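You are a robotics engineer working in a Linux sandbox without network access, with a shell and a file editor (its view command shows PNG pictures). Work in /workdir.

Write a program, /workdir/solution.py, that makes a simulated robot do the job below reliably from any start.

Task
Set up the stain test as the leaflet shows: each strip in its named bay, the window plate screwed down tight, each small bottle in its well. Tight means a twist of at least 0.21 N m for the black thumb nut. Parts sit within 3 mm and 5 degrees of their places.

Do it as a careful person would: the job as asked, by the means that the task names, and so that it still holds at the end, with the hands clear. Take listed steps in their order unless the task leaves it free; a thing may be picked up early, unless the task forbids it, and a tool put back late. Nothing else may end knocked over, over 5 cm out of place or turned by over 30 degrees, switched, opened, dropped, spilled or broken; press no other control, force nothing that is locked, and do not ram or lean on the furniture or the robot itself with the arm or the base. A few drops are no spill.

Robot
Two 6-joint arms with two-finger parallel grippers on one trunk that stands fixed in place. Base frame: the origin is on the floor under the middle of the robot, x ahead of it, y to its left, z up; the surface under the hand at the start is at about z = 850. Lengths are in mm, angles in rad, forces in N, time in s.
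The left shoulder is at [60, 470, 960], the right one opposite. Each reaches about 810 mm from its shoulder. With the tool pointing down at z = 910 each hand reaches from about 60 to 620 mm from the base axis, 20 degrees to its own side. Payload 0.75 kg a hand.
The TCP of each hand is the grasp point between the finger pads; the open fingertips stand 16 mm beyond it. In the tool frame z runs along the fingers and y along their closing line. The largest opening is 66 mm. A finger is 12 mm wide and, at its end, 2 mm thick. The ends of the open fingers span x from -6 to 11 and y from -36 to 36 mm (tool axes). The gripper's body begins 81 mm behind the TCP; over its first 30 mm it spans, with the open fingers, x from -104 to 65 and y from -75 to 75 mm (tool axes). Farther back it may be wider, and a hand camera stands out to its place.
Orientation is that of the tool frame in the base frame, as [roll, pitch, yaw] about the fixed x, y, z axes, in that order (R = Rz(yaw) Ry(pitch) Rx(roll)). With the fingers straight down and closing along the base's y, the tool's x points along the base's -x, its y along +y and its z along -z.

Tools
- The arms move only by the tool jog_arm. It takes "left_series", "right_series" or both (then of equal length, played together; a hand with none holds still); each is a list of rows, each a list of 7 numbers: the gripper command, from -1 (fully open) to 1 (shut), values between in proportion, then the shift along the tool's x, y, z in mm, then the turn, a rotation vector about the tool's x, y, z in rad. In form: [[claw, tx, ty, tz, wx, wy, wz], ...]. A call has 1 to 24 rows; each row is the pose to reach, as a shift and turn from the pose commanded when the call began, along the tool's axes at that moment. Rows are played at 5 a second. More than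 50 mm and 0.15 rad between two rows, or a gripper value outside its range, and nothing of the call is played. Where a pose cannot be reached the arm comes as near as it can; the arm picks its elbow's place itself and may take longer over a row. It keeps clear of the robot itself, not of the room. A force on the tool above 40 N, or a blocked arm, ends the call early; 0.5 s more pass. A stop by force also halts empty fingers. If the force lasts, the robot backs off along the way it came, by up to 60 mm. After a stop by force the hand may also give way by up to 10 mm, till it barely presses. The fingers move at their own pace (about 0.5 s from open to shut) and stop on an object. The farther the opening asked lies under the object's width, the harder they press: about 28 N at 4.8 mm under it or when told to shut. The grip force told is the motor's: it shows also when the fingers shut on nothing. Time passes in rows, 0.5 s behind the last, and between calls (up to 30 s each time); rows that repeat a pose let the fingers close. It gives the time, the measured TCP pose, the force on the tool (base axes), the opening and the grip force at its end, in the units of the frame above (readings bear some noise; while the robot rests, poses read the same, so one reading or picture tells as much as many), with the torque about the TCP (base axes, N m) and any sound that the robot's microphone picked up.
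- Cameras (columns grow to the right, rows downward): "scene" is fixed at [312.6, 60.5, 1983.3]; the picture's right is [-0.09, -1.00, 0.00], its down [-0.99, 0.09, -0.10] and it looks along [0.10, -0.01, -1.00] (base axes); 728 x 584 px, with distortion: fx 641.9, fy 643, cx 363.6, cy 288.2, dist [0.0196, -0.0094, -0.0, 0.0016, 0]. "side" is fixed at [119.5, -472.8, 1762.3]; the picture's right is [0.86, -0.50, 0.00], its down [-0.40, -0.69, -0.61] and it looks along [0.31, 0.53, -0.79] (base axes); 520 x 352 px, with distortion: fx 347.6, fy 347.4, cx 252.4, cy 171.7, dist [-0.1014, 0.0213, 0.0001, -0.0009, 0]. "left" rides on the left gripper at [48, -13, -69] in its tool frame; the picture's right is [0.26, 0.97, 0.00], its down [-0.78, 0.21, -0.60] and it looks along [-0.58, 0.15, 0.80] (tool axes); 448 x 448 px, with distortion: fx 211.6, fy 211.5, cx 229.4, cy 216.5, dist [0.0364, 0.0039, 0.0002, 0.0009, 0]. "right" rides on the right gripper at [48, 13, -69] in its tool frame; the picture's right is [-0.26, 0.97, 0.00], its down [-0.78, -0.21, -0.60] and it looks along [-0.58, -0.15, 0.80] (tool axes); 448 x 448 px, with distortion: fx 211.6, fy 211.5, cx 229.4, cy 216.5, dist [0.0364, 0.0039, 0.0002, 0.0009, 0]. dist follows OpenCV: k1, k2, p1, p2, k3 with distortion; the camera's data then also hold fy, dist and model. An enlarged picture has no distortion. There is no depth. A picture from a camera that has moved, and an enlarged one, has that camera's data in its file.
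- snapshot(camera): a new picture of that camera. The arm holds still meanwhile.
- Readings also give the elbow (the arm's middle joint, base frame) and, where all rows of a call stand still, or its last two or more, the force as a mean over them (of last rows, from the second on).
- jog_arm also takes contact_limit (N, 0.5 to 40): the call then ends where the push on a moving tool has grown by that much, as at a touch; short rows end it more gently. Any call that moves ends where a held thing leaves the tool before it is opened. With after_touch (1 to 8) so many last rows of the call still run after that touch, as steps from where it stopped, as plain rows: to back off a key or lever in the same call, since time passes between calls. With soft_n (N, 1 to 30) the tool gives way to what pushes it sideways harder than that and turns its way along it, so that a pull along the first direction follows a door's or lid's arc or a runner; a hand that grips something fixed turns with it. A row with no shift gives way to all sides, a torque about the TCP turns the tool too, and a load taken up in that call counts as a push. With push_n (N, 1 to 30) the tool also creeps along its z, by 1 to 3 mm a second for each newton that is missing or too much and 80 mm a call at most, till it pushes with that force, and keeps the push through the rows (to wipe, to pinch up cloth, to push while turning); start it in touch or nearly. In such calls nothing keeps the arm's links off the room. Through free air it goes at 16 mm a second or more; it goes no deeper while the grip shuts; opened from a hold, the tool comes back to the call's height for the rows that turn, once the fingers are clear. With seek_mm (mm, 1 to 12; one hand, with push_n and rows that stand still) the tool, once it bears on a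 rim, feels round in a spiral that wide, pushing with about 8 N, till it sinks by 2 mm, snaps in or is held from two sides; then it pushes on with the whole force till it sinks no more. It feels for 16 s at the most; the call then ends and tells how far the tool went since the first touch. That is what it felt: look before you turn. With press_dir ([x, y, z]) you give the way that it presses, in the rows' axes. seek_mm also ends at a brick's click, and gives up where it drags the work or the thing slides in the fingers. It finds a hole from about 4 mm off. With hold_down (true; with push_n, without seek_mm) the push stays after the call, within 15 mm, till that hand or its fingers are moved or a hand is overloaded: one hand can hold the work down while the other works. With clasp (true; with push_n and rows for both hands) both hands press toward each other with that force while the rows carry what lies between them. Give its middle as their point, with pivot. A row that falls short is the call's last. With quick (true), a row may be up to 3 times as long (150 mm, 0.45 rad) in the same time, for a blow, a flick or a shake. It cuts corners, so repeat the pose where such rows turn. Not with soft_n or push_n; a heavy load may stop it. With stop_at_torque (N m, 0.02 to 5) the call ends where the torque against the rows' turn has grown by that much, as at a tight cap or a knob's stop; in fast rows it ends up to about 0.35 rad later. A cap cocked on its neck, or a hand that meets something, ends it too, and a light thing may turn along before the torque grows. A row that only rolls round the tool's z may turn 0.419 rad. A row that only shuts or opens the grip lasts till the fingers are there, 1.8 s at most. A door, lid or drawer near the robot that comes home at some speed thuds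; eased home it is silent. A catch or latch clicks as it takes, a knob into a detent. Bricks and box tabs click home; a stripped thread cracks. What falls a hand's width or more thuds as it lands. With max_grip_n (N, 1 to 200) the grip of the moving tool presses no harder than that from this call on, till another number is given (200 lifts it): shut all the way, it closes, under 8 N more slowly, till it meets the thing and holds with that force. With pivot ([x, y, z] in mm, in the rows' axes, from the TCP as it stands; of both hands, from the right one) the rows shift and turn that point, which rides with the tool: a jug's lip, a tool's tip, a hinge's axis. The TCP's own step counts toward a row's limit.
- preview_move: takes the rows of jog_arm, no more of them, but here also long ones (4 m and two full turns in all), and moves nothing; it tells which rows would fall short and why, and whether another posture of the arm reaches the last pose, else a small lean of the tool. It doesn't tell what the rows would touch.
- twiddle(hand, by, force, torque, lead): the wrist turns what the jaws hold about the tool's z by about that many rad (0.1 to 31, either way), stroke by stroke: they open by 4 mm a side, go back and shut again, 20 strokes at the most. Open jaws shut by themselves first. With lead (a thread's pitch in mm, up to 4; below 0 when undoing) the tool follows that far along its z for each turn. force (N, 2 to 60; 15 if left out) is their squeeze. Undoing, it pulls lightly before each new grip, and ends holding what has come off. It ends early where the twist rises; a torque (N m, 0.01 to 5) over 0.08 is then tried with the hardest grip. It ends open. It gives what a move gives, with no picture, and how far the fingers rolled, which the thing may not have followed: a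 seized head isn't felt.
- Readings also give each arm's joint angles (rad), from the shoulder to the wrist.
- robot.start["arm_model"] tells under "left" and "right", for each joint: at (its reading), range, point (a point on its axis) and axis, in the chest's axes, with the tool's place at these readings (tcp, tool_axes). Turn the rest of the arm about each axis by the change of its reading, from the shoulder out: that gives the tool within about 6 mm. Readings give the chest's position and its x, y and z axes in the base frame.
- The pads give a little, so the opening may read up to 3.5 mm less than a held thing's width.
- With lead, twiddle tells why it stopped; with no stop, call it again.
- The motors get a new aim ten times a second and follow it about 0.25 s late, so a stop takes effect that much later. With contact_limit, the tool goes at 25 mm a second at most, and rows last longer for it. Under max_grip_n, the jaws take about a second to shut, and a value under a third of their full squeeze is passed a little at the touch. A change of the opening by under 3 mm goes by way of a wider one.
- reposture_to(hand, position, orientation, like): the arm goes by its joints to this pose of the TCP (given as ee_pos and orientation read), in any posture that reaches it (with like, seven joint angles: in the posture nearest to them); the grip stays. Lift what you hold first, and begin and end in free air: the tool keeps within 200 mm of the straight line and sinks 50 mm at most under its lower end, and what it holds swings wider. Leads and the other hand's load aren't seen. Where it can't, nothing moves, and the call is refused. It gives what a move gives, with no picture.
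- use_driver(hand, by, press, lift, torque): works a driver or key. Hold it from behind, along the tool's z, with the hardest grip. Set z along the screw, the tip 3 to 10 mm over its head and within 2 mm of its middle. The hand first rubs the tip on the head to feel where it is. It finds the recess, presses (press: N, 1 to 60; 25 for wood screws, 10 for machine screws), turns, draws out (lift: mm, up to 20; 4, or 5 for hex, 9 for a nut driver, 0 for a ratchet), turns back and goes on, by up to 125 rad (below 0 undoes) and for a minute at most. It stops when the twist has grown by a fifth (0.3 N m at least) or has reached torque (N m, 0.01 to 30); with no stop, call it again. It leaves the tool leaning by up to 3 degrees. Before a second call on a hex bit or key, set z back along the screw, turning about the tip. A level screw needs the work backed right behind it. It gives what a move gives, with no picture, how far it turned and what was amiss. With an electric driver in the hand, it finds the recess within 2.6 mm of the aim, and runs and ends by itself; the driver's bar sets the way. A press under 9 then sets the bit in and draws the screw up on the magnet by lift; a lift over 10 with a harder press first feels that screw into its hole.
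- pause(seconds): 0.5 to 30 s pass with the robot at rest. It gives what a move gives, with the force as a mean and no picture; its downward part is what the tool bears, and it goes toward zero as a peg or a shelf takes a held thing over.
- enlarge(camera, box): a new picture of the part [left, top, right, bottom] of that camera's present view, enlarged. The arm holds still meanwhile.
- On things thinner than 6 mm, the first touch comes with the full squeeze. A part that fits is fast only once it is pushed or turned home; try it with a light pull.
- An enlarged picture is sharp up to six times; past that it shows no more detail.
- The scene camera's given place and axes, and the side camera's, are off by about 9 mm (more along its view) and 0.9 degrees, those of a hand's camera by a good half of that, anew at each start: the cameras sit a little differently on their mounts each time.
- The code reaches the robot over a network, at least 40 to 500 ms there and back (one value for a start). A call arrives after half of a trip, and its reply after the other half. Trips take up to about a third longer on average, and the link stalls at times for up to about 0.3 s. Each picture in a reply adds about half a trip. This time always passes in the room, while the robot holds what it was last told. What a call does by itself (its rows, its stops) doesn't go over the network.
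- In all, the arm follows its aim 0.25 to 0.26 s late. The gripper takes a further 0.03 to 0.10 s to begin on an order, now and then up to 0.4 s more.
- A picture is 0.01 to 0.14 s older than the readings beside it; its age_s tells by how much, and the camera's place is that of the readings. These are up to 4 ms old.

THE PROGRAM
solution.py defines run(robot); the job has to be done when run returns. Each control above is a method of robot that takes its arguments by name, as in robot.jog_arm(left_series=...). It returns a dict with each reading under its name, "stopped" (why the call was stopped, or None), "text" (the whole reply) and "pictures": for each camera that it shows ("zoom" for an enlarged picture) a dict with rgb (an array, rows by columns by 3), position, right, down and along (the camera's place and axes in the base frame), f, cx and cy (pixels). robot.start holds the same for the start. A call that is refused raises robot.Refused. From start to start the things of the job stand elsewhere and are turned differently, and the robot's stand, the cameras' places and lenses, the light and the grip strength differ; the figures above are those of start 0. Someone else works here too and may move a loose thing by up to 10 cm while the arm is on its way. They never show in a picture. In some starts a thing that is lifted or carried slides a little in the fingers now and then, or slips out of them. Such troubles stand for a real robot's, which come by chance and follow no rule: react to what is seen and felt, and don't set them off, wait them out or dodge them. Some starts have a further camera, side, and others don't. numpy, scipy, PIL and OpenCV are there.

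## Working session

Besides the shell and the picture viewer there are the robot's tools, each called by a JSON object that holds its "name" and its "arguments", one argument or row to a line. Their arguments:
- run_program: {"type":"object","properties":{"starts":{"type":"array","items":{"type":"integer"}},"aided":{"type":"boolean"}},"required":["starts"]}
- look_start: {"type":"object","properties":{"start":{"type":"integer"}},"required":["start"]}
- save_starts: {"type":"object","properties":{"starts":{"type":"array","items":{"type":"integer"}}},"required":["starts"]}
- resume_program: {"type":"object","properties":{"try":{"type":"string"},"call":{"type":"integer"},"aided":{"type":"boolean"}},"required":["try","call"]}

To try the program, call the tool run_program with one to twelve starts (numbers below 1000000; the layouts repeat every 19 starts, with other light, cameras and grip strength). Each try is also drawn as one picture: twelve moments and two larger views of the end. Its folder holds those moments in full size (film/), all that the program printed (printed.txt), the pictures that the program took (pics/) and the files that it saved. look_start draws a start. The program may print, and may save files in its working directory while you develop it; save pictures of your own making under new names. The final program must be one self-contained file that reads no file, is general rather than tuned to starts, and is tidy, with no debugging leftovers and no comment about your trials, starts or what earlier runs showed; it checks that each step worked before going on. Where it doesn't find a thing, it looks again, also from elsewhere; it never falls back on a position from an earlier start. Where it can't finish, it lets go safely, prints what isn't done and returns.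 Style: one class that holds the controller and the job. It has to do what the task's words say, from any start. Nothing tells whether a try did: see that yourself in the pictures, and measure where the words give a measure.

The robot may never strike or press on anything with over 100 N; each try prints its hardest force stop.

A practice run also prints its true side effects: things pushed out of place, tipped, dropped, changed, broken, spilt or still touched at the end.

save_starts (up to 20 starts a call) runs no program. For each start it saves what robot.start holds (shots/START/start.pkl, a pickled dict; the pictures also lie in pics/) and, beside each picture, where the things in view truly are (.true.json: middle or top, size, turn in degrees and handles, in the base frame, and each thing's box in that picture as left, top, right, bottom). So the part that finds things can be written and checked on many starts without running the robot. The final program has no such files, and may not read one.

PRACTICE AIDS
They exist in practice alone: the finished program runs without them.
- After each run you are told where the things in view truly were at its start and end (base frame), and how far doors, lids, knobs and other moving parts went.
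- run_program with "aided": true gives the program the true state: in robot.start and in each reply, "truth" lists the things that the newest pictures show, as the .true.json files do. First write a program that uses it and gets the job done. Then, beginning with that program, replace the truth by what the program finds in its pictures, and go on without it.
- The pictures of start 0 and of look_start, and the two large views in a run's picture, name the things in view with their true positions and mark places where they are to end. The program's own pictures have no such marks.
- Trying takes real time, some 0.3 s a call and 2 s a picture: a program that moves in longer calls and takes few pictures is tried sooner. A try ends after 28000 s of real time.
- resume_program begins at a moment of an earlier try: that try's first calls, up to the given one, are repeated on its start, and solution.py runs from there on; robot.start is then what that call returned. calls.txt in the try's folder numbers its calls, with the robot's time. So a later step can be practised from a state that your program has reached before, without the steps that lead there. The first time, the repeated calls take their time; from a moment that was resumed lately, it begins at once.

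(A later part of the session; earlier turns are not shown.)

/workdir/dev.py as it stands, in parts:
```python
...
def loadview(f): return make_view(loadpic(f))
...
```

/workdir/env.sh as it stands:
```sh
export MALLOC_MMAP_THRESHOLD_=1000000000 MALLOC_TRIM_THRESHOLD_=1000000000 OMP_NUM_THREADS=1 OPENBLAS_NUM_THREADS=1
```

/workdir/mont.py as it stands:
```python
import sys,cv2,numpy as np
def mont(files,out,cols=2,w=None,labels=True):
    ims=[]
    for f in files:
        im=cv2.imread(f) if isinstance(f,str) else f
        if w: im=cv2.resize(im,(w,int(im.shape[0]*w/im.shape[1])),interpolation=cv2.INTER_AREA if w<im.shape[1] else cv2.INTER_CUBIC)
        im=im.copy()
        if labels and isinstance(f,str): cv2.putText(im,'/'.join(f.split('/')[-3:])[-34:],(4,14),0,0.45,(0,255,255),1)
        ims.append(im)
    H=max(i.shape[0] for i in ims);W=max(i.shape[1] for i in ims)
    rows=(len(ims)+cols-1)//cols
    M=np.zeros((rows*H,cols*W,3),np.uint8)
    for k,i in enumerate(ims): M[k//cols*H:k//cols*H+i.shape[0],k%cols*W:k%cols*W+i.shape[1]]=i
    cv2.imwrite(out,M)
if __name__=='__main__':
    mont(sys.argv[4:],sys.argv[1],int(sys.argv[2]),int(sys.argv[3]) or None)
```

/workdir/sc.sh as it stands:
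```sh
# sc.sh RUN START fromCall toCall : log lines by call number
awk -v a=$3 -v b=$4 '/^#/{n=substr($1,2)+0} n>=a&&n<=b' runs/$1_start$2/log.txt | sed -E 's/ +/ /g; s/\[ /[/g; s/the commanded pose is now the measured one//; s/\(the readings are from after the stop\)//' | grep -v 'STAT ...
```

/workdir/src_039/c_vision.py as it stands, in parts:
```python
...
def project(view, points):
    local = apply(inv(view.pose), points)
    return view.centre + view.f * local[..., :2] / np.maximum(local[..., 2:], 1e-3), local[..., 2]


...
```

{"name": "run_program", "arguments": {
  "starts": [300,301,302,303,304,305,306,307,316,320,335,144],
  "aided": true
}}

```text
start 300: the program ran to its end; ended at 187 s after 101 calls; force stops 0; side effects: none; picture: runs/043_start300/film.png
truly, at the start (base frame, mm): plastic test strip middle [600.0, 331.0, 862.0], turned -26.0 degrees; pine test strip middle [334.0, 506.0, 862.0], turned 15.0 degrees; composite test strip middle [436.0, 424.0, 862.0], turned -17.0 degrees; window plate middle [313.0, 195.0, 868.0], turned -84.0 degrees; small ketchup bottle middle [538.0, -317.0, 920.0], turned 78.0 degrees; small mustard bottle middle [310.0, -148.0, 920.0], turned 139.0 degrees; black thumb nut middle [350.0, -228.0, 859.0], turned -93.0 degrees; black thumb nut middle [441.0, -250.0, 859.0], turned -126.0 degrees; plate rest middle [313.0, 195.0, 857.0], turned -84.0 degrees; stain test plank middle [460.0, 90.0, 894.0], turned -90.0 degrees; stain test leaflet middle [657.0, -21.0, 983.0], turned -90.0 degrees
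truly, at the end (base frame, mm): plastic test strip middle [461.0, 165.0, 903.0], turned -90.0 degrees; pine test strip middle [334.0, 506.0, 862.0], turned 15.0 degrees; composite test strip middle [436.0, 424.0, 862.0], turned -17.0 degrees; window plate middle [313.0, 195.0, 868.0], turned -84.0 degrees; small ketchup bottle middle [538.0, -317.0, 920.0], turned 78.0 degrees; small mustard bottle middle [310.0, -148.0, 920.0], turned 139.0 degrees; black thumb nut middle [350.0, -228.0, 859.0], turned -93.0 degrees; black thumb nut middle [441.0, -250.0, 859.0], turned -126.0 degrees; plate rest middle [313.0, 195.0, 857.0], turned -84.0 degrees

start 301: the program ran to its end; ended at 162 s after 86 calls; force stops 0; side effects: none; picture: runs/043_start301/film.png
truly, at the start (base frame, mm): plastic test strip middle [645.0, 322.0, 862.0], turned -17.0 degrees; pine test strip middle [498.0, 296.0, 862.0], turned 27.0 degrees; composite test strip middle [526.0, 402.0, 862.0], turned -96.0 degrees; window plate middle [350.0, -40.0, 868.0], turned -99.0 degrees; small ketchup bottle middle [397.0, -361.0, 920.0], turned 166.0 degrees; small mustard bottle middle [516.0, -343.0, 920.0], turned -98.0 degrees; black thumb nut middle [577.0, -333.0, 859.0], turned 10.0 degrees; black thumb nut middle [366.0, -296.0, 859.0], turned 24.0 degrees; plate rest middle [350.0, -40.0, 857.0], turned -99.0 degrees; stain test plank middle [510.0, -10.0, 894.0], turned -90.0 degrees
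truly, at the end (base frame, mm): plastic test strip middle [645.0, 322.0, 862.0], turned -17.0 degrees; pine test strip middle [510.0, -10.0, 903.0], turned 90.0 degrees; composite test strip middle [526.0, 402.0, 862.0], turned -96.0 degrees; window plate middle [350.0, -40.0, 868.0], turned -99.0 degrees; small ketchup bottle middle [397.0, -361.0, 920.0], turned 166.0 degrees; small mustard bottle middle [516.0, -343.0, 920.0], turned -98.0 degrees; black thumb nut middle [577.0, -333.0, 859.0], turned 10.0 degrees; black thumb nut middle [366.0, -296.0, 859.0], turned 24.0 degrees

start 302: the program ran to its end; ended at 298 s after 179 calls; force stops 0; side effects: none; picture: runs/043_start302/film.png
truly, at the start (base frame, mm): plastic test strip middle [681.0, 258.0, 862.0], turned -107.0 degrees; pine test strip middle [627.0, 386.0, 862.0], turned 95.0 degrees; composite test strip middle [415.0, 332.0, 862.0], turned 92.0 degrees; window plate middle [340.0, 20.0, 868.0], turned -96.0 degrees; small ketchup bottle middle [518.0, -471.0, 920.0], turned -172.0 degrees; small mustard bottle middle [453.0, -357.0, 920.0], turned 32.0 degrees; black thumb nut middle [394.0, -195.0, 859.0], turned 54.0 degrees; black thumb nut middle [533.0, -332.0, 859.0], turned -69.0 degrees; plate rest middle [340.0, 20.0, 857.0], turned -96.0 degrees; stain test plank middle [510.0, -10.0, 894.0], turned -90.0 degrees
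truly, at the end (base frame, mm): plastic test strip middle [681.0, 258.0, 862.0], turned -107.0 degrees; pine test strip middle [627.0, 386.0, 862.0], turned 95.0 degrees; composite test strip middle [510.0, -85.0, 903.0], turned -90.0 degrees; window plate middle [340.0, 20.0, 868.0], turned -96.0 degrees; small ketchup bottle middle [518.0, -471.0, 920.0], turned -172.0 degrees; small mustard bottle middle [453.0, -357.0, 920.0], turned 32.0 degrees; black thumb nut middle [394.0, -195.0, 859.0], turned 54.0 degrees; black thumb nut middle [533.0, -332.0, 859.0], turned -69.0 degrees

start 303: the program ran to its end; ended at 222 s after 133 calls; force stops 0; side effects: none; picture: runs/043_start303/film.png
truly, at the start (base frame, mm): plastic test strip middle [481.0, 343.0, 862.0], turned 77.0 degrees; pine test strip middle [489.0, 455.0, 862.0], turned -135.0 degrees; composite test strip middle [352.0, 370.0, 862.0], turned -106.0 degrees; window plate middle [333.0, 76.0, 868.0], turned -88.0 degrees; small ketchup bottle middle [430.0, -300.0, 920.0], turned 127.0 degrees; small mustard bottle middle [392.0, -430.0, 920.0], turned -163.0 degrees; black thumb nut middle [355.0, -186.0, 859.0], turned 24.0 degrees; black thumb nut middle [676.0, -195.0, 859.0], turned 104.0 degrees; plate rest middle [333.0, 76.0, 857.0], turned -88.0 degrees; stain test plank middle [510.0, 40.0, 894.0], turned -90.0 degrees; stain test leaflet middle [717.0, 61.0, 983.0], turned -93.0 degrees
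truly, at the end (base frame, mm): plastic test strip middle [481.0, 343.0, 862.0], turned 77.0 degrees; pine test strip middle [489.0, 455.0, 862.0], turned -135.0 degrees; composite test strip middle [352.0, 370.0, 862.0], turned -106.0 degrees; window plate middle [333.0, 76.0, 868.0], turned -88.0 degrees; small ketchup bottle middle [530.0, 225.0, 961.0], turned -173.0 degrees; small mustard bottle middle [392.0, -430.0, 920.0], turned -163.0 degrees; black thumb nut middle [355.0, -186.0, 859.0], turned 24.0 degrees; black thumb nut middle [676.0, -195.0, 859.0], turned 104.0 degrees; plate rest middle [333.0, 76.0, 857.0], turned -88.0 degrees

start 304: the program ran to its end; ended at 649 s after 430 calls; force stops 0; side effects: none; picture: runs/043_start304/film.png
truly, at the start (base frame, mm): plastic test strip middle [580.0, 422.0, 862.0], turned -124.0 degrees; pine test strip middle [407.0, 451.0, 862.0], turned -84.0 degrees; composite test strip middle [389.0, 341.0, 862.0], turned 129.0 degrees; window plate middle [342.0, 65.0, 868.0], turned -83.0 degrees; small ketchup bottle middle [468.0, -279.0, 920.0], turned -46.0 degrees; small mustard bottle middle [354.0, -303.0, 920.0], turned -33.0 degrees; black thumb nut middle [388.0, -165.0, 859.0], turned 173.0 degrees; black thumb nut middle [632.0, -309.0, 859.0], turned -60.0 degrees; plate rest middle [342.0, 65.0, 857.0], turned -83.0 degrees; stain test plank middle [510.0, 40.0, 894.0], turned -90.0 degrees
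truly, at the end (base frame, mm): plastic test strip middle [580.0, 422.0, 862.0], turned -124.0 degrees; pine test strip middle [407.0, 451.0, 862.0], turned -84.0 degrees; composite test strip middle [389.0, 341.0, 862.0], turned 129.0 degrees; window plate middle [342.0, 65.0, 868.0], turned -83.0 degrees; small ketchup bottle middle [468.0, -279.0, 920.0], turned -46.0 degrees; small mustard bottle middle [354.0, -303.0, 920.0], turned -33.0 degrees; black thumb nut middle [503.0, -90.0, 940.0], turned -110.0 degrees; black thumb nut middle [632.0, -309.0, 859.0], turned -60.0 degrees; stain test plank middle [506.0, 35.0, 894.0], turned -91.0 degrees; plate rest middle [342.0, 65.0, 857.0], turned -83.0 degrees; stain test leaflet middle [711.0, 94.0, 983.0], turned -92.0 degrees
  File "solution.py", line 2119, in call
    if s.n>s.cap or s.reading['time']>1.9*s.cap: raise SystemExit('call cap')
                                                 ^^^^^^^^^^^^^^^^^^^^^^^^^^^^
SystemExit: call cap

start 305: the program ran to its end; ended at 82 s after 50 calls; force stops 0; side effects: none; picture: runs/043_start305/film.png
truly, at the start (base frame, mm): plastic test strip middle [591.0, 269.0, 862.0], turned 103.0 degrees; pine test strip middle [382.0, 322.0, 862.0], turned 23.0 degrees; composite test strip middle [356.0, 190.0, 862.0], turned 138.0 degrees; window plate middle [366.0, -35.0, 868.0], turned -84.0 degrees; small ketchup bottle middle [437.0, -326.0, 920.0], turned 19.0 degrees; small mustard bottle middle [559.0, -532.0, 920.0], turned 138.0 degrees; black thumb nut middle [371.0, -226.0, 859.0], turned -166.0 degrees; black thumb nut middle [452.0, -429.0, 859.0], turned 100.0 degrees; plate rest middle [366.0, -35.0, 857.0], turned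 -84.0 degrees; stain test plank middle [510.0, -60.0, 894.0], turned -90.0 degrees; stain test leaflet middle [714.0, -75.0, 983.0], turned -87.0 degrees
truly, at the end (base frame, mm): plastic test strip middle [591.0, 269.0, 862.0], turned 103.0 degrees; pine test strip middle [382.0, 322.0, 862.0], turned 23.0 degrees; composite test strip middle [356.0, 190.0, 862.0], turned 138.0 degrees; window plate middle [366.0, -35.0, 868.0], turned -84.0 degrees; small ketchup bottle middle [437.0, -326.0, 920.0], turned 19.0 degrees; small mustard bottle middle [559.0, -532.0, 920.0], turned 138.0 degrees; black thumb nut middle [371.0, -226.0, 859.0], turned -166.0 degrees; black thumb nut middle [452.0, -429.0, 859.0], turned 100.0 degrees

start 306: the program ran to its end; ended at 819 s after 351 calls; force stops 0; side effects: none; picture: runs/043_start306/film.png
truly, at the start (base frame, mm): plastic test strip middle [627.0, 327.0, 862.0], turned -40.0 degrees; pine test strip middle [503.0, 278.0, 862.0], turned -13.0 degrees; composite test strip middle [354.0, 318.0, 862.0], turned 20.0 degrees; window plate middle [372.0, -89.0, 868.0], turned -92.0 degrees; small ketchup bottle middle [627.0, -380.0, 920.0], turned -147.0 degrees; small mustard bottle middle [542.0, -344.0, 920.0], turned -22.0 degrees; black thumb nut middle [432.0, -482.0, 859.0], turned -115.0 degrees; black thumb nut middle [525.0, -424.0, 859.0], turned 159.0 degrees; plate rest middle [372.0, -89.0, 857.0], turned -92.0 degrees; stain test plank middle [510.0, -60.0, 894.0], turned -90.0 degrees; stain test leaflet middle [704.0, 14.0, 983.0], turned -93.0 degrees
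truly, at the end (base frame, mm): plastic test strip middle [627.0, 327.0, 862.0], turned -40.0 degrees; pine test strip middle [503.0, 278.0, 862.0], turned -13.0 degrees; composite test strip middle [354.0, 318.0, 862.0], turned 20.0 degrees; window plate middle [372.0, -89.0, 868.0], turned -92.0 degrees; small ketchup bottle middle [696.0, -447.0, 872.0], turned -132.0 degrees; small mustard bottle middle [513.0, -231.0, 963.0], turned -147.0 degrees; black thumb nut middle [432.0, -482.0, 859.0], turned -115.0 degrees; black thumb nut middle [512.0, -439.0, 859.0], turned 179.0 degrees; plate rest middle [372.0, -89.0, 857.0], turned -92.0 degrees; stain test plank middle [510.0, -60.0, 894.0], turned -90.0 degrees
  File "solution.py", line 2119, in call
    if s.n>s.cap or s.reading['time']>1.9*s.cap: raise SystemExit('call cap')
                                                 ^^^^^^^^^^^^^^^^^^^^^^^^^^^^
SystemExit: call cap

start 307: the program ran to its end; ended at 257 s after 127 calls; force stops 0; side effects: none; picture: runs/043_start307/film.png
truly, at the start (base frame, mm): plastic test strip middle [514.0, 343.0, 862.0], turned -136.0 degrees; pine test strip middle [375.0, 372.0, 862.0], turned -85.0 degrees; composite test strip middle [332.0, 256.0, 862.0], turned 8.0 degrees; window plate middle [355.0, 25.0, 868.0], turned -95.0 degrees; small ketchup bottle middle [398.0, -330.0, 920.0], turned -179.0 degrees; small mustard bottle middle [402.0, -419.0, 920.0], turned 85.0 degrees; black thumb nut middle [323.0, -316.0, 859.0], turned -103.0 degrees; black thumb nut middle [535.0, -265.0, 859.0], turned -50.0 degrees; plate rest middle [355.0, 25.0, 857.0], turned -95.0 degrees; stain test plank middle [510.0, 40.0, 894.0],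 turned -90.0 degrees
truly, at the end (base frame, mm): plastic test strip middle [514.0, 343.0, 862.0], turned -136.0 degrees; pine test strip middle [375.0, 372.0, 862.0], turned -85.0 degrees; composite test strip middle [332.0, 256.0, 862.0], turned 8.0 degrees; window plate middle [355.0, 25.0, 868.0], turned -95.0 degrees; small ketchup bottle middle [398.0, -330.0, 920.0], turned -179.0 degrees; small mustard bottle middle [402.0, -419.0, 920.0], turned 85.0 degrees; black thumb nut middle [510.0, -85.0, 940.0], turned -90.0 degrees; black thumb nut middle [535.0, -265.0, 859.0], turned -50.0 degrees

start 316: the program ran to its end; ended at 1261 s after 702 calls; force stops 0; side effects: none; picture: runs/043_start316/film.png
truly, at the start (base frame, mm): plastic test strip middle [317.0, 462.0, 862.0], turned -77.0 degrees; pine test strip middle [558.0, 422.0, 862.0], turned -105.0 degrees; composite test strip middle [319.0, 331.0, 862.0], turned -78.0 degrees; window plate middle [310.0, -19.0, 868.0], turned -92.0 degrees; small ketchup bottle middle [322.0, -210.0, 920.0], turned 148.0 degrees; small mustard bottle middle [378.0, -329.0, 920.0], turned 96.0 degrees; black thumb nut middle [424.0, -258.0, 859.0], turned -75.0 degrees; black thumb nut middle [291.0, -297.0, 859.0], turned -50.0 degrees; plate rest middle [310.0, -19.0, 857.0], turned -92.0 degrees; stain test plank middle [460.0, 40.0, 894.0], turned -90.0 degrees; stain test leaflet middle [653.0, 13.0, 983.0], turned -92.0 degrees
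truly, at the end (base frame, mm): plastic test strip middle [458.0, 114.0, 903.0], turned -90.0 degrees; pine test strip middle [457.0, 40.0, 903.0], turned -90.0 degrees; composite test strip middle [457.0, -36.0, 903.0], turned 90.0 degrees; window plate middle [456.0, 40.0, 920.0], turned -91.0 degrees; small ketchup bottle middle [477.0, 224.0, 961.0], turned -153.0 degrees; small mustard bottle middle [475.0, -147.0, 961.0], turned 110.0 degrees; black thumb nut middle [456.0, -86.0, 933.0], turned 146.0 degrees; black thumb nut middle [458.0, 164.0, 933.0], turned -80.0 degrees; plate rest middle [310.0, -19.0, 857.0], turned -92.0 degrees

start 320: the program ran to its end; ended at 1363 s after 843 calls; force stops 0; side effects: none; picture: runs/043_start320/film.png
truly, at the start (base frame, mm): plastic test strip middle [644.0, 322.0, 862.0], turned -17.0 degrees; pine test strip middle [498.0, 296.0, 862.0], turned 27.0 degrees; composite test strip middle [526.0, 402.0, 862.0], turned -96.0 degrees; window plate middle [350.0, -40.0, 868.0], turned -99.0 degrees; small ketchup bottle middle [397.0, -361.0, 920.0], turned 166.0 degrees; small mustard bottle middle [516.0, -343.0, 920.0], turned -98.0 degrees; black thumb nut middle [577.0, -333.0, 859.0], turned 10.0 degrees; black thumb nut middle [366.0, -296.0, 859.0], turned 24.0 degrees; plate rest middle [350.0, -40.0, 857.0], turned -99.0 degrees; stain test plank middle [510.0, -10.0, 894.0], turned -90.0 degrees
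truly, at the end (base frame, mm): plastic test strip middle [505.0, 65.0, 903.0], turned -89.0 degrees; pine test strip middle [506.0, -9.0, 903.0], turned 92.0 degrees; composite test strip middle [507.0, -85.0, 903.0], turned 91.0 degrees; window plate middle [507.0, -10.0, 920.0], turned -89.0 degrees; small ketchup bottle middle [523.0, 176.0, 961.0], turned -118.0 degrees; small mustard bottle middle [530.0, -193.0, 961.0], turned -82.0 degrees; black thumb nut middle [509.0, -135.0, 933.0], turned -134.0 degrees; black thumb nut middle [503.0, 115.0, 933.0], turned -92.0 degrees

start 335: the program ran to its end; ended at 1014 s after 600 calls; force stops 0; side effects: none; picture: runs/043_start335/film.png
truly, at the start (base frame, mm): plastic test strip middle [317.0, 462.0, 862.0], turned -77.0 degrees; pine test strip middle [558.0, 422.0, 862.0], turned -105.0 degrees; composite test strip middle [319.0, 331.0, 862.0], turned -78.0 degrees; window plate middle [310.0, -19.0, 868.0], turned -92.0 degrees; small ketchup bottle middle [322.0, -210.0, 920.0], turned 148.0 degrees; small mustard bottle middle [378.0, -329.0, 920.0], turned 96.0 degrees; black thumb nut middle [424.0, -258.0, 859.0], turned -75.0 degrees; black thumb nut middle [291.0, -297.0, 859.0], turned -50.0 degrees; plate rest middle [310.0, -19.0, 857.0], turned -92.0 degrees; stain test plank middle [460.0, 40.0, 894.0], turned -90.0 degrees; stain test leaflet middle [653.0, 13.0, 983.0], turned -92.0 degrees
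truly, at the end (base frame, mm): plastic test strip middle [459.0, 115.0, 903.0], turned -90.0 degrees; pine test strip middle [458.0, 40.0, 903.0], turned -90.0 degrees; composite test strip middle [458.0, -36.0, 903.0], turned 90.0 degrees; window plate middle [459.0, 40.0, 920.0], turned -90.0 degrees; small ketchup bottle middle [479.0, 225.0, 961.0], turned -136.0 degrees; small mustard bottle middle [477.0, -146.0, 961.0], turned 96.0 degrees; black thumb nut middle [458.0, -86.0, 933.0], turned 40.0 degrees; black thumb nut middle [459.0, 164.0, 933.0], turned -36.0 degrees; plate rest middle [310.0, -18.0, 857.0], turned -92.0 degrees

start 144: the program ran to its end; ended at 1163 s after 671 calls; force stops 0; side effects: none; picture: runs/043_start144/film.png
truly, at the start (base frame, mm): plastic test strip middle [558.0, 286.0, 862.0], turned -155.0 degrees; pine test strip middle [418.0, 406.0, 862.0], turned -139.0 degrees; composite test strip middle [300.0, 174.0, 862.0], turned -2.0 degrees; window plate middle [306.0, -136.0, 868.0], turned -95.0 degrees; small ketchup bottle middle [508.0, -369.0, 920.0], turned 86.0 degrees; small mustard bottle middle [367.0, -363.0, 920.0], turned -30.0 degrees; black thumb nut middle [286.0, -371.0, 859.0], turned -72.0 degrees; black thumb nut middle [510.0, -276.0, 859.0], turned 132.0 degrees; plate rest middle [306.0, -136.0, 857.0], turned -95.0 degrees; stain test plank middle [460.0, -10.0, 894.0], turned -90.0 degrees; stain test leaflet middle [669.0, -93.0, 983.0], turned -92.0 degrees
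truly, at the end (base frame, mm): plastic test strip middle [457.0, 66.0, 903.0], turned -90.0 degrees; pine test strip middle [457.0, -10.0, 903.0], turned 90.0 degrees; composite test strip middle [458.0, -84.0, 903.0], turned -90.0 degrees; window plate middle [457.0, -10.0, 920.0], turned 90.0 degrees; small ketchup bottle middle [477.0, 176.0, 961.0], turned 161.0 degrees; small mustard bottle middle [478.0, -195.0, 961.0], turned -15.0 degrees; black thumb nut middle [457.0, 115.0, 933.0], turned -125.0 degrees; black thumb nut middle [458.0, -135.0, 933.0], turned 26.0 degrees; plate rest middle [307.0, -136.0, 857.0], turned -95.0 degrees
```

```bash
cd /workdir; grep -E 'HIDE|Trying|Giving|Not done|Traceback|leant|FELL|DRAG|NEIGH|TRACKED|INSPECT' runs/043_start*/log.txt | sed 's/runs.043_start//; s/.log.txt//' | cut -c1-150 | head -120
```

```text
144:Trying again: the plastic strip is not where it was.
144:#57 t100  INSPECT scene plastic strip 9 2 sc1.07 -> (array([131.6, 336.5,  11.9]), 114, 0) 7.6s
144:#67 t130  INSPECT scene plastic strip 7 2 sc0.71 -> (array([-241.9, -353.2,   49. ]), 7, 103) 8.9s
144:#77 t165  INSPECT scene plastic strip 2 2 sc0.70 -> (array([-243.4, -507.4,   52.4]), -179, 79) 8.8s
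144:#77 t165  TRACKED plastic strip False TRUE [129, 338, 12] y-156 t0
300:#7 t16  HIDE plastic -70 [600. 331. 862.]
300:#45 t84  INSPECT scene plastic strip 7 2 sc0.55 -> (array([-241.9, -572.1,   51.5]), 23, 97) 8.1s
300:#61 t132  INSPECT left plastic strip 9 2 sc1.36 -> (array([138.3, 242.2,  11.7]), 64, 0) 0.5s
300:#61 t132  TRACKED plastic strip False TRUE [140, 241, 12] y-26 t0
301:#6 t14  HIDE pine 10 [498. 296. 862.]
301:#43 t83  INSPECT scene plastic strip 8 2 sc1.00 -> (array([132.1, 334.3,  12.7]), 74, 0) 8.7s
301:#43 t83  TRACKED plastic strip False TRUE [135, 332, 12] y-17 t0
302:#7 t14  HIDE composite 0 [415. 332. 862.]
302:#35 t58  INSPECT scene pine strip 2 0 sc0.58 -> (array([321.8, 688.9,  51.5]), 38, 91) 3.0s
302:#59 t94  INSPECT scene pine strip 9 2 sc0.52 -> (array([ 324.6, -608.8,   24.9]), 90, 90) 8.3s
302:#75 t128  INSPECT scene pine strip 4 2 sc0.67 -> (array([ 309.6, -295.7,   31.5]), 89, 63) 6.6s
302:#92 t173  INSPECT left pine strip 8 2 sc1.31 -> (array([113.6, 397.2,  11.5]), 5, 0) 0.5s
302:#92 t173  TRACKED pine strip False TRUE [117, 396, 12] y95 t0
302:#100 t196  INSPECT scene composite strip 13 2 sc1.19 -> (array([-97.4, 342. ,  11.8]), 2, 0) 3.4s
302:#100 t196  TRACKED composite strip False TRUE [-95, 342, 12] y92 t0
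303:#7 t15  HIDE ketchup -70 [ 430. -300.  920.]
303:#71 t137  INSPECT right ketchup bottle 7 2 sc1.19 -> (array([ -82.2, -339.5,   48.8]), 0, 0) 3.7s
303:#71 t137  TRACKED ketchup bottle False TRUE [-80, -340, 70] y127 t0
304:#7 t15  HIDE nut -70 [ 388. -165.  859.]
304:#71 t141  INSPECT right thumb nut 20 2 sc1.12 -> (array([-121.3, -204.4,    7.4]), -86, 180) 4.6s
304:#82 t173  INSPECT right thumb nut 24 2 sc0.53 -> (array([-121.3, -352. ,   10.8]), -166, 90) 8.2s
304:#82 t173  TRACKED thumb nut False TRUE [122, -349, 9] y-60 t0
304:#84 t190  NEIGHBOUR thumb nut
304:Trying again: the thumb nut is not seen in its place.
304:#229 t391  INSPECT scene thumb nut 80 2 sc1.13 -> (array([  -0.1, -124.5,   45.9]), -86, 180) 10.2s
304:#229 t391  TRACKED thumb nut False TRUE [-1, -126, 87] y180 t179
304:Traceback (most recent call last):
305:BUG Traceback Traceback (most recent call last):
305:Trying again: list index out of range.
305:BUG Traceback Traceback (most recent call last):
305:Trying again: list index out of range.
305:BUG Traceback Traceback (most recent call last):
305:Trying again: list index out of range.
305:BUG Traceback Traceback (most recent call last):
305:Trying again: list index out of range.
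305:BUG Traceback Traceback (most recent call last):
305:Trying again: list index out of range.
305:BUG Traceback Traceback (most recent call last):
305:Trying again: list index out of range.
305:BUG Traceback Traceback (most recent call last):
305:Trying again: list index out of range.
305:BUG Traceback Traceback (most recent call last):
305:Giving up: list index out of range.
305:Not done: the hands are not calibrated.
305:Not done: the plastic strip is not in its place.
305:Not done: the pine strip is not in its place.
305:Not done: the composite strip is not in its place.
305:Not done: the window plate is not in its place.
305:Not done: a thumb nut is not on its stud.
305:Not done: a thumb nut is not on its stud.
305:Not done: the window plate is not screwed down tight.
305:Not done: the ketchup bottle is not in its place.
305:Not done: the mustard bottle is not in its place.
306:#7 t17  HIDE mustard -70 [ 542. -344.  920.]
306:#57 t125  INSPECT right ketchup bottle 7 2 sc0.92 -> (array([ 165. , -369.5,   17.8]), -101, 91) 9.9s
306:#57 t125  TRACKED ketchup bottle False TRUE [176, -385, 22] y-138 t90
306:#78 t190  INSPECT right mustard bottle 7 2 sc1.00 -> (array([  34.2, -284. ,   47.8]), 0, 0) 11.6s
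306:#78 t190  TRACKED mustard bottle False TRUE [32, -284, 70] y-22 t0
306:#154 t366  INSPECT left mustard bottle 4 2 sc0.49 -> (array([ 175.5, -491.3,   22.1]), -64, 90) 11.2s
306:#164 t402  INSPECT left mustard bottle 3 2 sc0.46 -> (array([ 151.9, -445.8,   33. ]), 101, 100) 12.0s
306:#174 t438  INSPECT left mustard bottle 3 2 sc0.62 -> (array([  86.8, -301.4,   56.3]), 7, 29) 10.7s
306:#190 t486  INSPECT right mustard bottle 6 2 sc0.47 -> (array([ 128.8, -184.6,   27.1]), 49, 104) 12.0s
306:#199 t519  INSPECT right mustard bottle 3 2 sc0.58 -> (array([  16. , -186.8,   91.4]), 23, 2) 11.3s
306:#199 t519  TRACKED mustard bottle False None
306:Trying again: the mustard bottle is not to be seen.
306:#223 t589  INSPECT right mustard bottle 11 2 sc1.10 -> (array([  14.5, -312.8,   17.7]), -115, 89) 7.3s
306:#223 t589  TRACKED mustard bottle False TRUE [25, -329, 22] y-140 t90
306:#352 t819  TRACKED mustard bottle False None
306:Traceback (most recent call last):
307:#6 t14  HIDE nut 0 [ 323. -316.  859.]
307:#70 t146  INSPECT right ketchup bottle 13 2 sc1.17 -> (array([-117. , -369. ,   48.2]), 0, 0) 4.9s
307:#70 t146  TRACKED ketchup bottle False TRUE [-112, -370, 70] y-179 t0
307:#92 t204  INSPECT right thumb nut 20 2 sc1.23 -> (array([  21.4, -305.6,   11.4]), 40, 0) 2.6s
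307:#92 t204  TRACKED thumb nut False TRUE [25, -305, 9] y-50 t0
316:Trying again: the pine strip is not where it was.
316:#100 t175  INSPECT scene pine strip 10 2 sc1.20 -> (array([ 96.9, 440.2,  11.7]), -8, 0) 2.9s
316:#100 t175  TRACKED pine strip False TRUE [93, 441, 12] y-98 t0
316:#632 t1150  INSPECT scene ketchup bottle 9 2 sc1.11 -> (array([-206.3,  -54.4,   49. ]), 0, 0) 10.4s
316:#632 t1150  TRACKED ketchup bottle False TRUE [-205, -56, 70] y163 t0
```

```bash
cd /workdir; grep -E 'FELL' runs/0{23,25,27,28,29,30,35,39,43}_start*/log.txt 2>/dev/null | sed 's/runs.//; s/.log.txt//' | cut -c1-90; sh sc.sh 043 304 60 230 | grep -E 'PLAN|INSPECT|grip|see thumb|load|SEAT|MISFIT' | cut -c1-130 | head -70; sed -n '/BUG/,/Trying/p' runs/043_start305/log.txt | head -24 | tail -12
```

```text
035_start215:#155 t290  FELL composite strip [-130.1  111.4   84.6]
039_start1001:#168 t234  FELL window plate [-31.  -16.6 121.3]
039_start1003:#89 t134  FELL pine strip [-121.3  417.2   46.2]
#71 t141 INSPECT right thumb nut 20 2 sc1.12 -> (array([-121.3, -204.4, 7.4]), -86, 180) 4.6s
#82 t173 INSPECT right thumb nut 24 2 sc0.53 -> (array([-121.3, -352. , 10.8]), -166, 90) 8.2s
#83 t173 PLAN thumb nut None 4.6s
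#84 t190 PLAN thumb nut None 4.4s
#84 t190 PLAN thumb nut None 4.5s
#85 t190 PLAN thumb nut right n2 c38.7 lean 135 off -3 to [506. -480. 865.2] 1.7s
#95 t212 see thumb n [-0.2 -0.4 2.5 -0.1 -0.1 -0.1] sh0.97 n57 
#104 t219 see thumb n [-0.3 -0.5 0.7 -0. 0. 0. ] sh0.99 n58 
#113 t226 see thumb n [0. -0.8 1. 0. -0. 0.1] sh1.00 n59 
#115 t229 grip 0 31.0 32.3
#125 t238 load [-0. 0.2 0. -0. -0.1 0. ] sh0.99 n41 
#125 t238 PLAN thumb nut right n2 c31.2 lean 135 off -3 to [506. -480. 865.2] 1.0s
#129 t249 load [0.1 0.1 0.1 0. -0. -0. ] sh1.00 n31 
#131 t251 load [-0. 0.1 -0.1 -0.1 0. 0. ] sh0.99 n39 
#135 t257 grip 52.43380852144492 52.6 0.2
#142 t270 PLAN thumb nut right n1 c16.6 lean -45 off 3 to [498. -63.4 930. ] 0.5s
#146 t279 see thumb n [-0.1 -2.9 -3.5 0.3 0.2 1.3] sh0.78 n46 
#146 t279 PLAN thumb nut right n1 c16.9 lean -60 off 4 to [498. -63.4 930. ] 0.5s
#149 t282 see thumb n [0. -0.6 -0.1 0.1 -0. 0.3] sh0.74 n47 
#152 t285 see thumb n [0. 0.2 -0.1 0.1 -0. -1.1] sh0.76 n45 
#154 t287 see thumb n [0.5 -0. 0.6 0. -0.1 2.3] sh0.82 n49 
#156 t290 grip 0 29.6 32.2
#159 t292 load [2.7 7.4 10. -9.9 -0.4 3.2] sh0.48 n19 
#159 t292 PLAN thumb nut right n1 c9.4 lean -60 off 3 to [498. -63.4 930. ] 0.0s
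#171 t313 load [2.9 -0. -5.3 0.1 -17.8 0. ] sh0.60 n11 
#181 t322 load [0.1 0.1 0.1 -0. -0.1 0. ] sh0.84 n30 
#196 t336 load [-0.1 0.1 0.1 -0. -0.5 0. ] sh0.80 n23 
#196 t336 MISFIT thumb n 0.9 -9.6 TRUE [-1, -126, 86] y179 t178
#198 t339 grip 40.43380852144492 40.7 0.1
#209 t349 SEAT 1 thumb nut False [-17.6 -0.7 -4.6 0.1 -0.3 -3. ] sh0.58 n17 0.35 0.22 0.27 0.26 0.26 0.38 0.58 TRUE [-1, -126, 87]
#219 t371 SEAT 3 thumb nut False [-18. -1.1 -6.2 0.1 -0. 3.1] sh0.36 n30 0.32 0.27 0.19 0.19 0.29 0.30 0.36 TRUE [-1, -126, 87] y1
#229 t391 INSPECT scene thumb nut 80 2 sc1.13 -> (array([-0.1, -124.5, 45.9]), -86, 180) 10.2s
#229 t391 MISFIT thumb n 0.5 -22.1 
#229 t391 PLAN thumb nut right n2 c44.8 lean 135 off -3 to [506. -480. 865.2] 2.0s
  File "solution.py", line 2302, in snapshot
    c=[t for t in r['truth'] if word in t['name']][0]; s.at=np.array(c['centre']); v=make_view(p)
      ~~~~~~~~~~~~~~~~~~~~~~~~~~~~~~~~~~~~~~~~~~~~^^^
IndexError: list index out of range

Trying again: list index out of range.
BUG Traceback Traceback (most recent call last):
  File "solution.py", line 2091, in do_job
    step()
    ~~~~^^
  File "solution.py", line 2036, in get_ready
    self.find_plank()
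```

```bash
cd /workdir; grep -hE 'Trying again' runs/0{22,23,24,25,27,28,29,30,35,39,43}_start*/log.txt runs/038*/printed.txt 2>/dev/null | sed -E 's/(plastic|pine|composite|ketchup|mustard) //' | cut -c1-70 | sort | uniq -c | sort -rn; grep -l 'nut' runs/031_start*/log.txt | wc -l; grep -hE 'TRACKED thumb|INSPECT thumb' runs/03{1,5}_start*/log.txt | cut -c1-120 | head -50; ls runs/043_start304/pics | sort -n | awk -F_ '$1>=60 && $1<=160' | grep png | tr '\n' ' '
```

```text
     15 Trying again: the strip is not where it was.
     14 Trying again: no arm can carry the window plate.
      9 Trying again: the strip has slipped out of the fingers.
      9 Trying again: the plank is not where it was.
      7 Trying again: list index out of range.
      6 Trying again: the side camera does not show the plank.
      6 Trying again: the left arm was stopped: stopped in row 5 (left hand): 
      6 Trying again: the left arm did not get where it was sent.
      5 Trying again: the right arm did not get where it was sent.
      5 Trying again: the bottle is not where it was.
      4 Trying again: the window plate has slipped out of the fingers.
      4 Trying again: the right arm was stopped: stopped in row 9 (right hand)
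      3 Trying again: the thumb nut has gone from between the fingers.
      2 Trying again: the thumb nut is not where it was.
      2 Trying again: the right arm was stopped: stopped in row 5 (right hand)
      2 Trying again: the fingers did not close on the thumb nut.
      1 Trying again: the window plate does not go into its place.
      1 Trying again: the thumb nut is not seen in its place.
      1 Trying again: the thumb nut does not go into its place.
      1 Trying again: the strip is not to be seen.
      1 Trying again: the strip has gone from between the fingers.
      1 Trying again: the right arm was stopped: stopped in row 6 (right hand)
      1 Trying again: the right arm was stopped: stopped in row 4 (right hand)
      1 Trying again: the right arm was stopped: stopped in row 3 (right hand)
      1 Trying again: the right arm was stopped: stopped in row 2 (right hand)
      1 Trying again: the right arm was stopped: stopped in row 1 (right hand)
      1 Trying again: the plate rest has slipped out of the fingers.
      1 Trying again: the left arm was stopped: stopped in row 9 (left hand): 
      1 Trying again: the left arm was stopped: stopped in row 4 (left hand): 
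      1 Trying again: the left arm was stopped: stopped in row 3 (left hand): 
      1 Trying again: the left arm can't reach that far.
      1 Trying again: the bottle is not to be seen.
      1 Trying again: the bottle does not go into its place.
      1 Trying again: no arm can carry the thumb nut.
12
#373 t702  INSPECT thumb nut 63 2 at [ 468.  -147.5  890. ] -> (array([ -35.9, -140.5,   46.1]), 21, 179) 8.1s
#373 t702  TRACKED thumb nut False TRUE [-10, -130, 130] y54 t1
#508 t906  INSPECT thumb nut 48 2 at [343.9  22.6 865.2] -> (array([-209.2,   21.3,   11.1]), 145, 1) 8.7s
#508 t906  TRACKED thumb nut False TRUE [-209, 21, 9] y-53 t0
#355 t591  INSPECT thumb nut 41 2 at [ 416.  -150.   880.4] -> (array([ -85.3, -179.5,   11. ]), 134, 4) 6.9s
#355 t591  TRACKED thumb nut False TRUE [-88, -179, 94] y40 t0
#440 t728  INSPECT thumb nut 36 2 at [ 518.4 -166.2  890. ] -> (array([  15.9, -180.8,   53.8]), 118, 151) 11.0s
#440 t728  TRACKED thumb nut False TRUE [17, -180, 50] y-124 t180
#488 t866  INSPECT thumb nut 24 2 at [ 334.9 -293.7  865.2] -> (array([-180.7, -252.4,  111.3]), 78, 150) 9.1s
#488 t866  TRACKED thumb nut False TRUE [17, -180, 50] y-124 t180
#510 t925  INSPECT thumb nut 24 2 at [ 334.9 -293.7  865.2] -> None 7.0s
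#518 t947  INSPECT thumb nut 42 2 at [ 299.1 -215.3  972.4] -> (array([-186.7, -249. ,  113.1]), 32, 146) 9.6s
#518 t947  TRACKED thumb nut False TRUE [17, -180, 50] y-124 t180
#557 t1022  INSPECT thumb nut 24 2 at [ 334.9 -293.7  865.2] -> None 7.2s
#565 t1044  INSPECT thumb nut 42 2 at [ 299.1 -215.3  972.4] -> (array([-186.6, -249.3,  114.4]), -164, 151) 8.8s
#565 t1044  TRACKED thumb nut False TRUE [17, -180, 50] y-124 t180
#613 t1138  INSPECT thumb nut 16 2 at [713. 240. 868.] -> None 6.0s
#623 t1166  INSPECT thumb nut 8 2 at [641. 234. 868.] -> None 2.0s
#638 t1213  INSPECT thumb nut 24 2 at [359.  708.  865.2] -> None 5.6s
#646 t1237  INSPECT thumb nut 8 2 at [ 260. -411.  850.] -> None 4.5s
#659 t1280  INSPECT thumb nut 12 2 at [473. 699. 850.] -> None 4.3s
#670 t1309  INSPECT thumb nut 24 2 at [473. 273. 868.] -> None 8.4s
#678 t1332  INSPECT thumb nut 18 2 at [293.  72. 868.] -> None 8.9s
#686 t1358  INSPECT thumb nut 8 2 at [263. -12. 868.] -> None 8.3s
#698 t1395  INSPECT thumb nut 67 2 at [400.8  65.8 871.3] -> None 14.1s
#706 t1425  INSPECT thumb nut 40 2 at [368. 198. 850.] -> None 11.0s
#716 t1454  INSPECT thumb nut 8 2 at [392. 534. 850.] -> None 6.8s
#729 t1487  INSPECT thumb nut 28 2 at [557. 492. 850.] -> None 9.4s
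#739 t1516  INSPECT thumb nut 16 2 at [661.8 525.8 865.2] -> None 6.0s
#749 t1541  INSPECT thumb nut 4 2 at [779. 582. 868.] -> None 4.9s
#760 t1567  INSPECT thumb nut 70 2 at [318.3 -83.8 865.2] -> None 13.0s
#768 t1596  INSPECT thumb nut 49 2 at [401.  72. 850.] -> None 11.2s
#778 t1628  INSPECT thumb nut 8 2 at [523.1 303.8 865.2] -> None 5.9s
#789 t1659  INSPECT thumb nut 36 2 at [ 461.4 -223.4  865.2] -> None 8.4s
#797 t1684  INSPECT thumb nut 8 2 at [ 347. -288.  850.] -> None 6.3s
#807 t1713  INSPECT thumb nut 8 2 at [ 500. -564.  850.] -> None 6.1s
#819 t1744  INSPECT thumb nut 16 2 at [ 566. -474.  850.] -> None 6.8s
#829 t1774  INSPECT thumb nut 8 2 at [ 668. -513.  850.] -> None 5.5s
#837 t1796  INSPECT thumb nut 46 2 at [ 515. -234.  850.] -> None 7.4s
#837 t1796  TRACKED thumb nut False None
#849 t1830  INSPECT thumb nut 16 2 at [713. 240. 868.] -> None 4.5s
#859 t1857  INSPECT thumb nut 8 2 at [641. 234. 868.] -> None 2.3s
#869 t1880  INSPECT thumb nut 12 2 at [566.5 198.7 912.3] -> None 5.5s
#883 t1926  INSPECT thumb nut 24 2 at [359.  708.  865.2] -> None 4.5s
#896 t1969  INSPECT thumb nut 12 2 at [473. 699. 850.] -> None 2.8s
#901 t1980  TRACKED thumb nut False None
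#466 t990  INSPECT thumb nut 17 2 at [ 346.8 -147.8  865.2] -> (array([-171.3, -197. ,   14.9]), -177, 89) 5.3s
#466 t990  TRACKED thumb nut False TRUE [-7, -129, 130] y163 t1
#615 t1241  INSPECT thumb nut 16 2 at [293.   -0.7 865.2] -> (array([-220.2,  -48.1,   10. ]), 142, 4) 5.2s
#615 t1241  TRACKED thumb nut False TRUE [-220, -49, 9] y-92 t0
067_left.png 076_right.png 084_right.png 087_right.png 096_right.png 100_right.png 105_scene.png 107_scene.png 110_right.png 112_right.png 114_right.png 117_right.png 120_right.png 122_right.png 124_right.png 126_right.png 129_right.png 132_right.png 134_right.png 136_right.png 142_right.png 144_right.png 147_right.png 149_right.png 155_right.png 157_right.png 
```

```bash
cd /workdir; . ./env.sh; ls runs/043_start304/pics | sort -n | awk -F_ '$1>=160' | grep png | tr '\n' ' '; cat > t35.py <<'E'
from dev import *
out=[]
def crop(f,p,r=30):
    v=loadview(f); px,d=project(v,np.array(p,float)); r=int(r*v.f/d)+8
    g=cv2.GaussianBlur(v.rgb.astype(np.float32).max(-1),(0,0),r/6)
    im=np.pad(v.rgb[...,::-1],((300,300),(300,300),(0,0)))[int(px[1])+300-r:int(px[1])+300+r,int(px[0])+300-r:int(px[0])+300+r]
    im=(255*np.clip(im/140.,0,1)**.7).astype(np.uint8)
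    im=cv2.resize(im,(250,250),interpolation=cv2.INTER_CUBIC); cv2.putText(im,os.path.basename(f)[:9]+' %d'%d,(2,12),0,.45,(0,255,255),1); out.append(im)
d='runs/043_start304/pics/'
for n in sys.argv[1].split(','): crop(d+n+'_right.png',[388,-165,859])
for n in sys.argv[2].split(','): crop(d+n+'_right.png',[503,-90,937])
mont(out,'v/a.png',5)
E
sed -i '1a import sys' t35.py; grep -n "" runs/043_start304/calls.txt | grep snapshot | awk '{print $1}' | cut -d: -f1 | tr '\n' ' '
```

```text
169_scene.png 173_right.png 176_right.png 180_right.png 182_right.png 187_right.png 193_right.png 195_right.png 197_right.png 199_right.png 203_right.png 205_right.png 207_right.png 210_right.png 219_right.png 221_right.png 223_right.png 225_right.png 233_right.png 235_right.png 237_right.png 239_right.png 246_right.png 249_right.png 253_scene.png 256_right.png 259_right.png 266_right.png 268_right.png 270_right.png 272_right.png 275_right.png 277_right.png 279_right.png 281_right.png 285_right.png 287_right.png 289_right.png 291_right.png 299_right.png 301_right.png 303_right.png 305_right.png 310_right.png 312_right.png 314_right.png 316_right.png 321_right.png 323_right.png 325_right.png 327_right.png 332_right.png 334_right.png 336_right.png 338_right.png 351_scene.png 355_right.png 357_right.png 359_right.png 361_right.png 365_right.png 367_right.png 369_right.png 371_right.png 375_right.png 377_right.png 379_right.png 381_right.png 387_right.png 389_right.png 391_right.png 393_right.png 397_right.png 400_right.png 412_scene.png 416_right.png 419_right.png 421_right.png 423_right.png 428_right.png 434_right.png 436_right.png 438_right.png 440_right.png 444_right.png 446_right.png 448_right.png 450_right.png 456_right.png 458_right.png 460_right.png 462_right.png 470_right.png 7 8 12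 13 16 19 25 26 29 32 35 39 46 53 60 66 69 75 79 83 85 88 90 92 94 97 99 101 103 106 108 110 112 118 120 122 124 129 131 142 146 149 152 154 159 164 166 168 170 174 176 178 180 189 191 193 195 202 204 206 208 214 217 221 224 227 233 235 237 239 242 244 246 248 251 253 255 257 265 267 269 271 275 277 279 281 286 288 290 292 296 298 300 302 314 318 320 322 324 328 330 332 334 337 339 341 343 349 351 353 355 359 362 373 377 380 382 384 389 394 396 398 400 404 406 408 410 416 418 420 422 429 
```

```bash
cd /workdir; . ./env.sh; rm -f v/a.png; python t35.py 084,087,110,114,126 246,249,256,259,266
```

```text
(no output)
```

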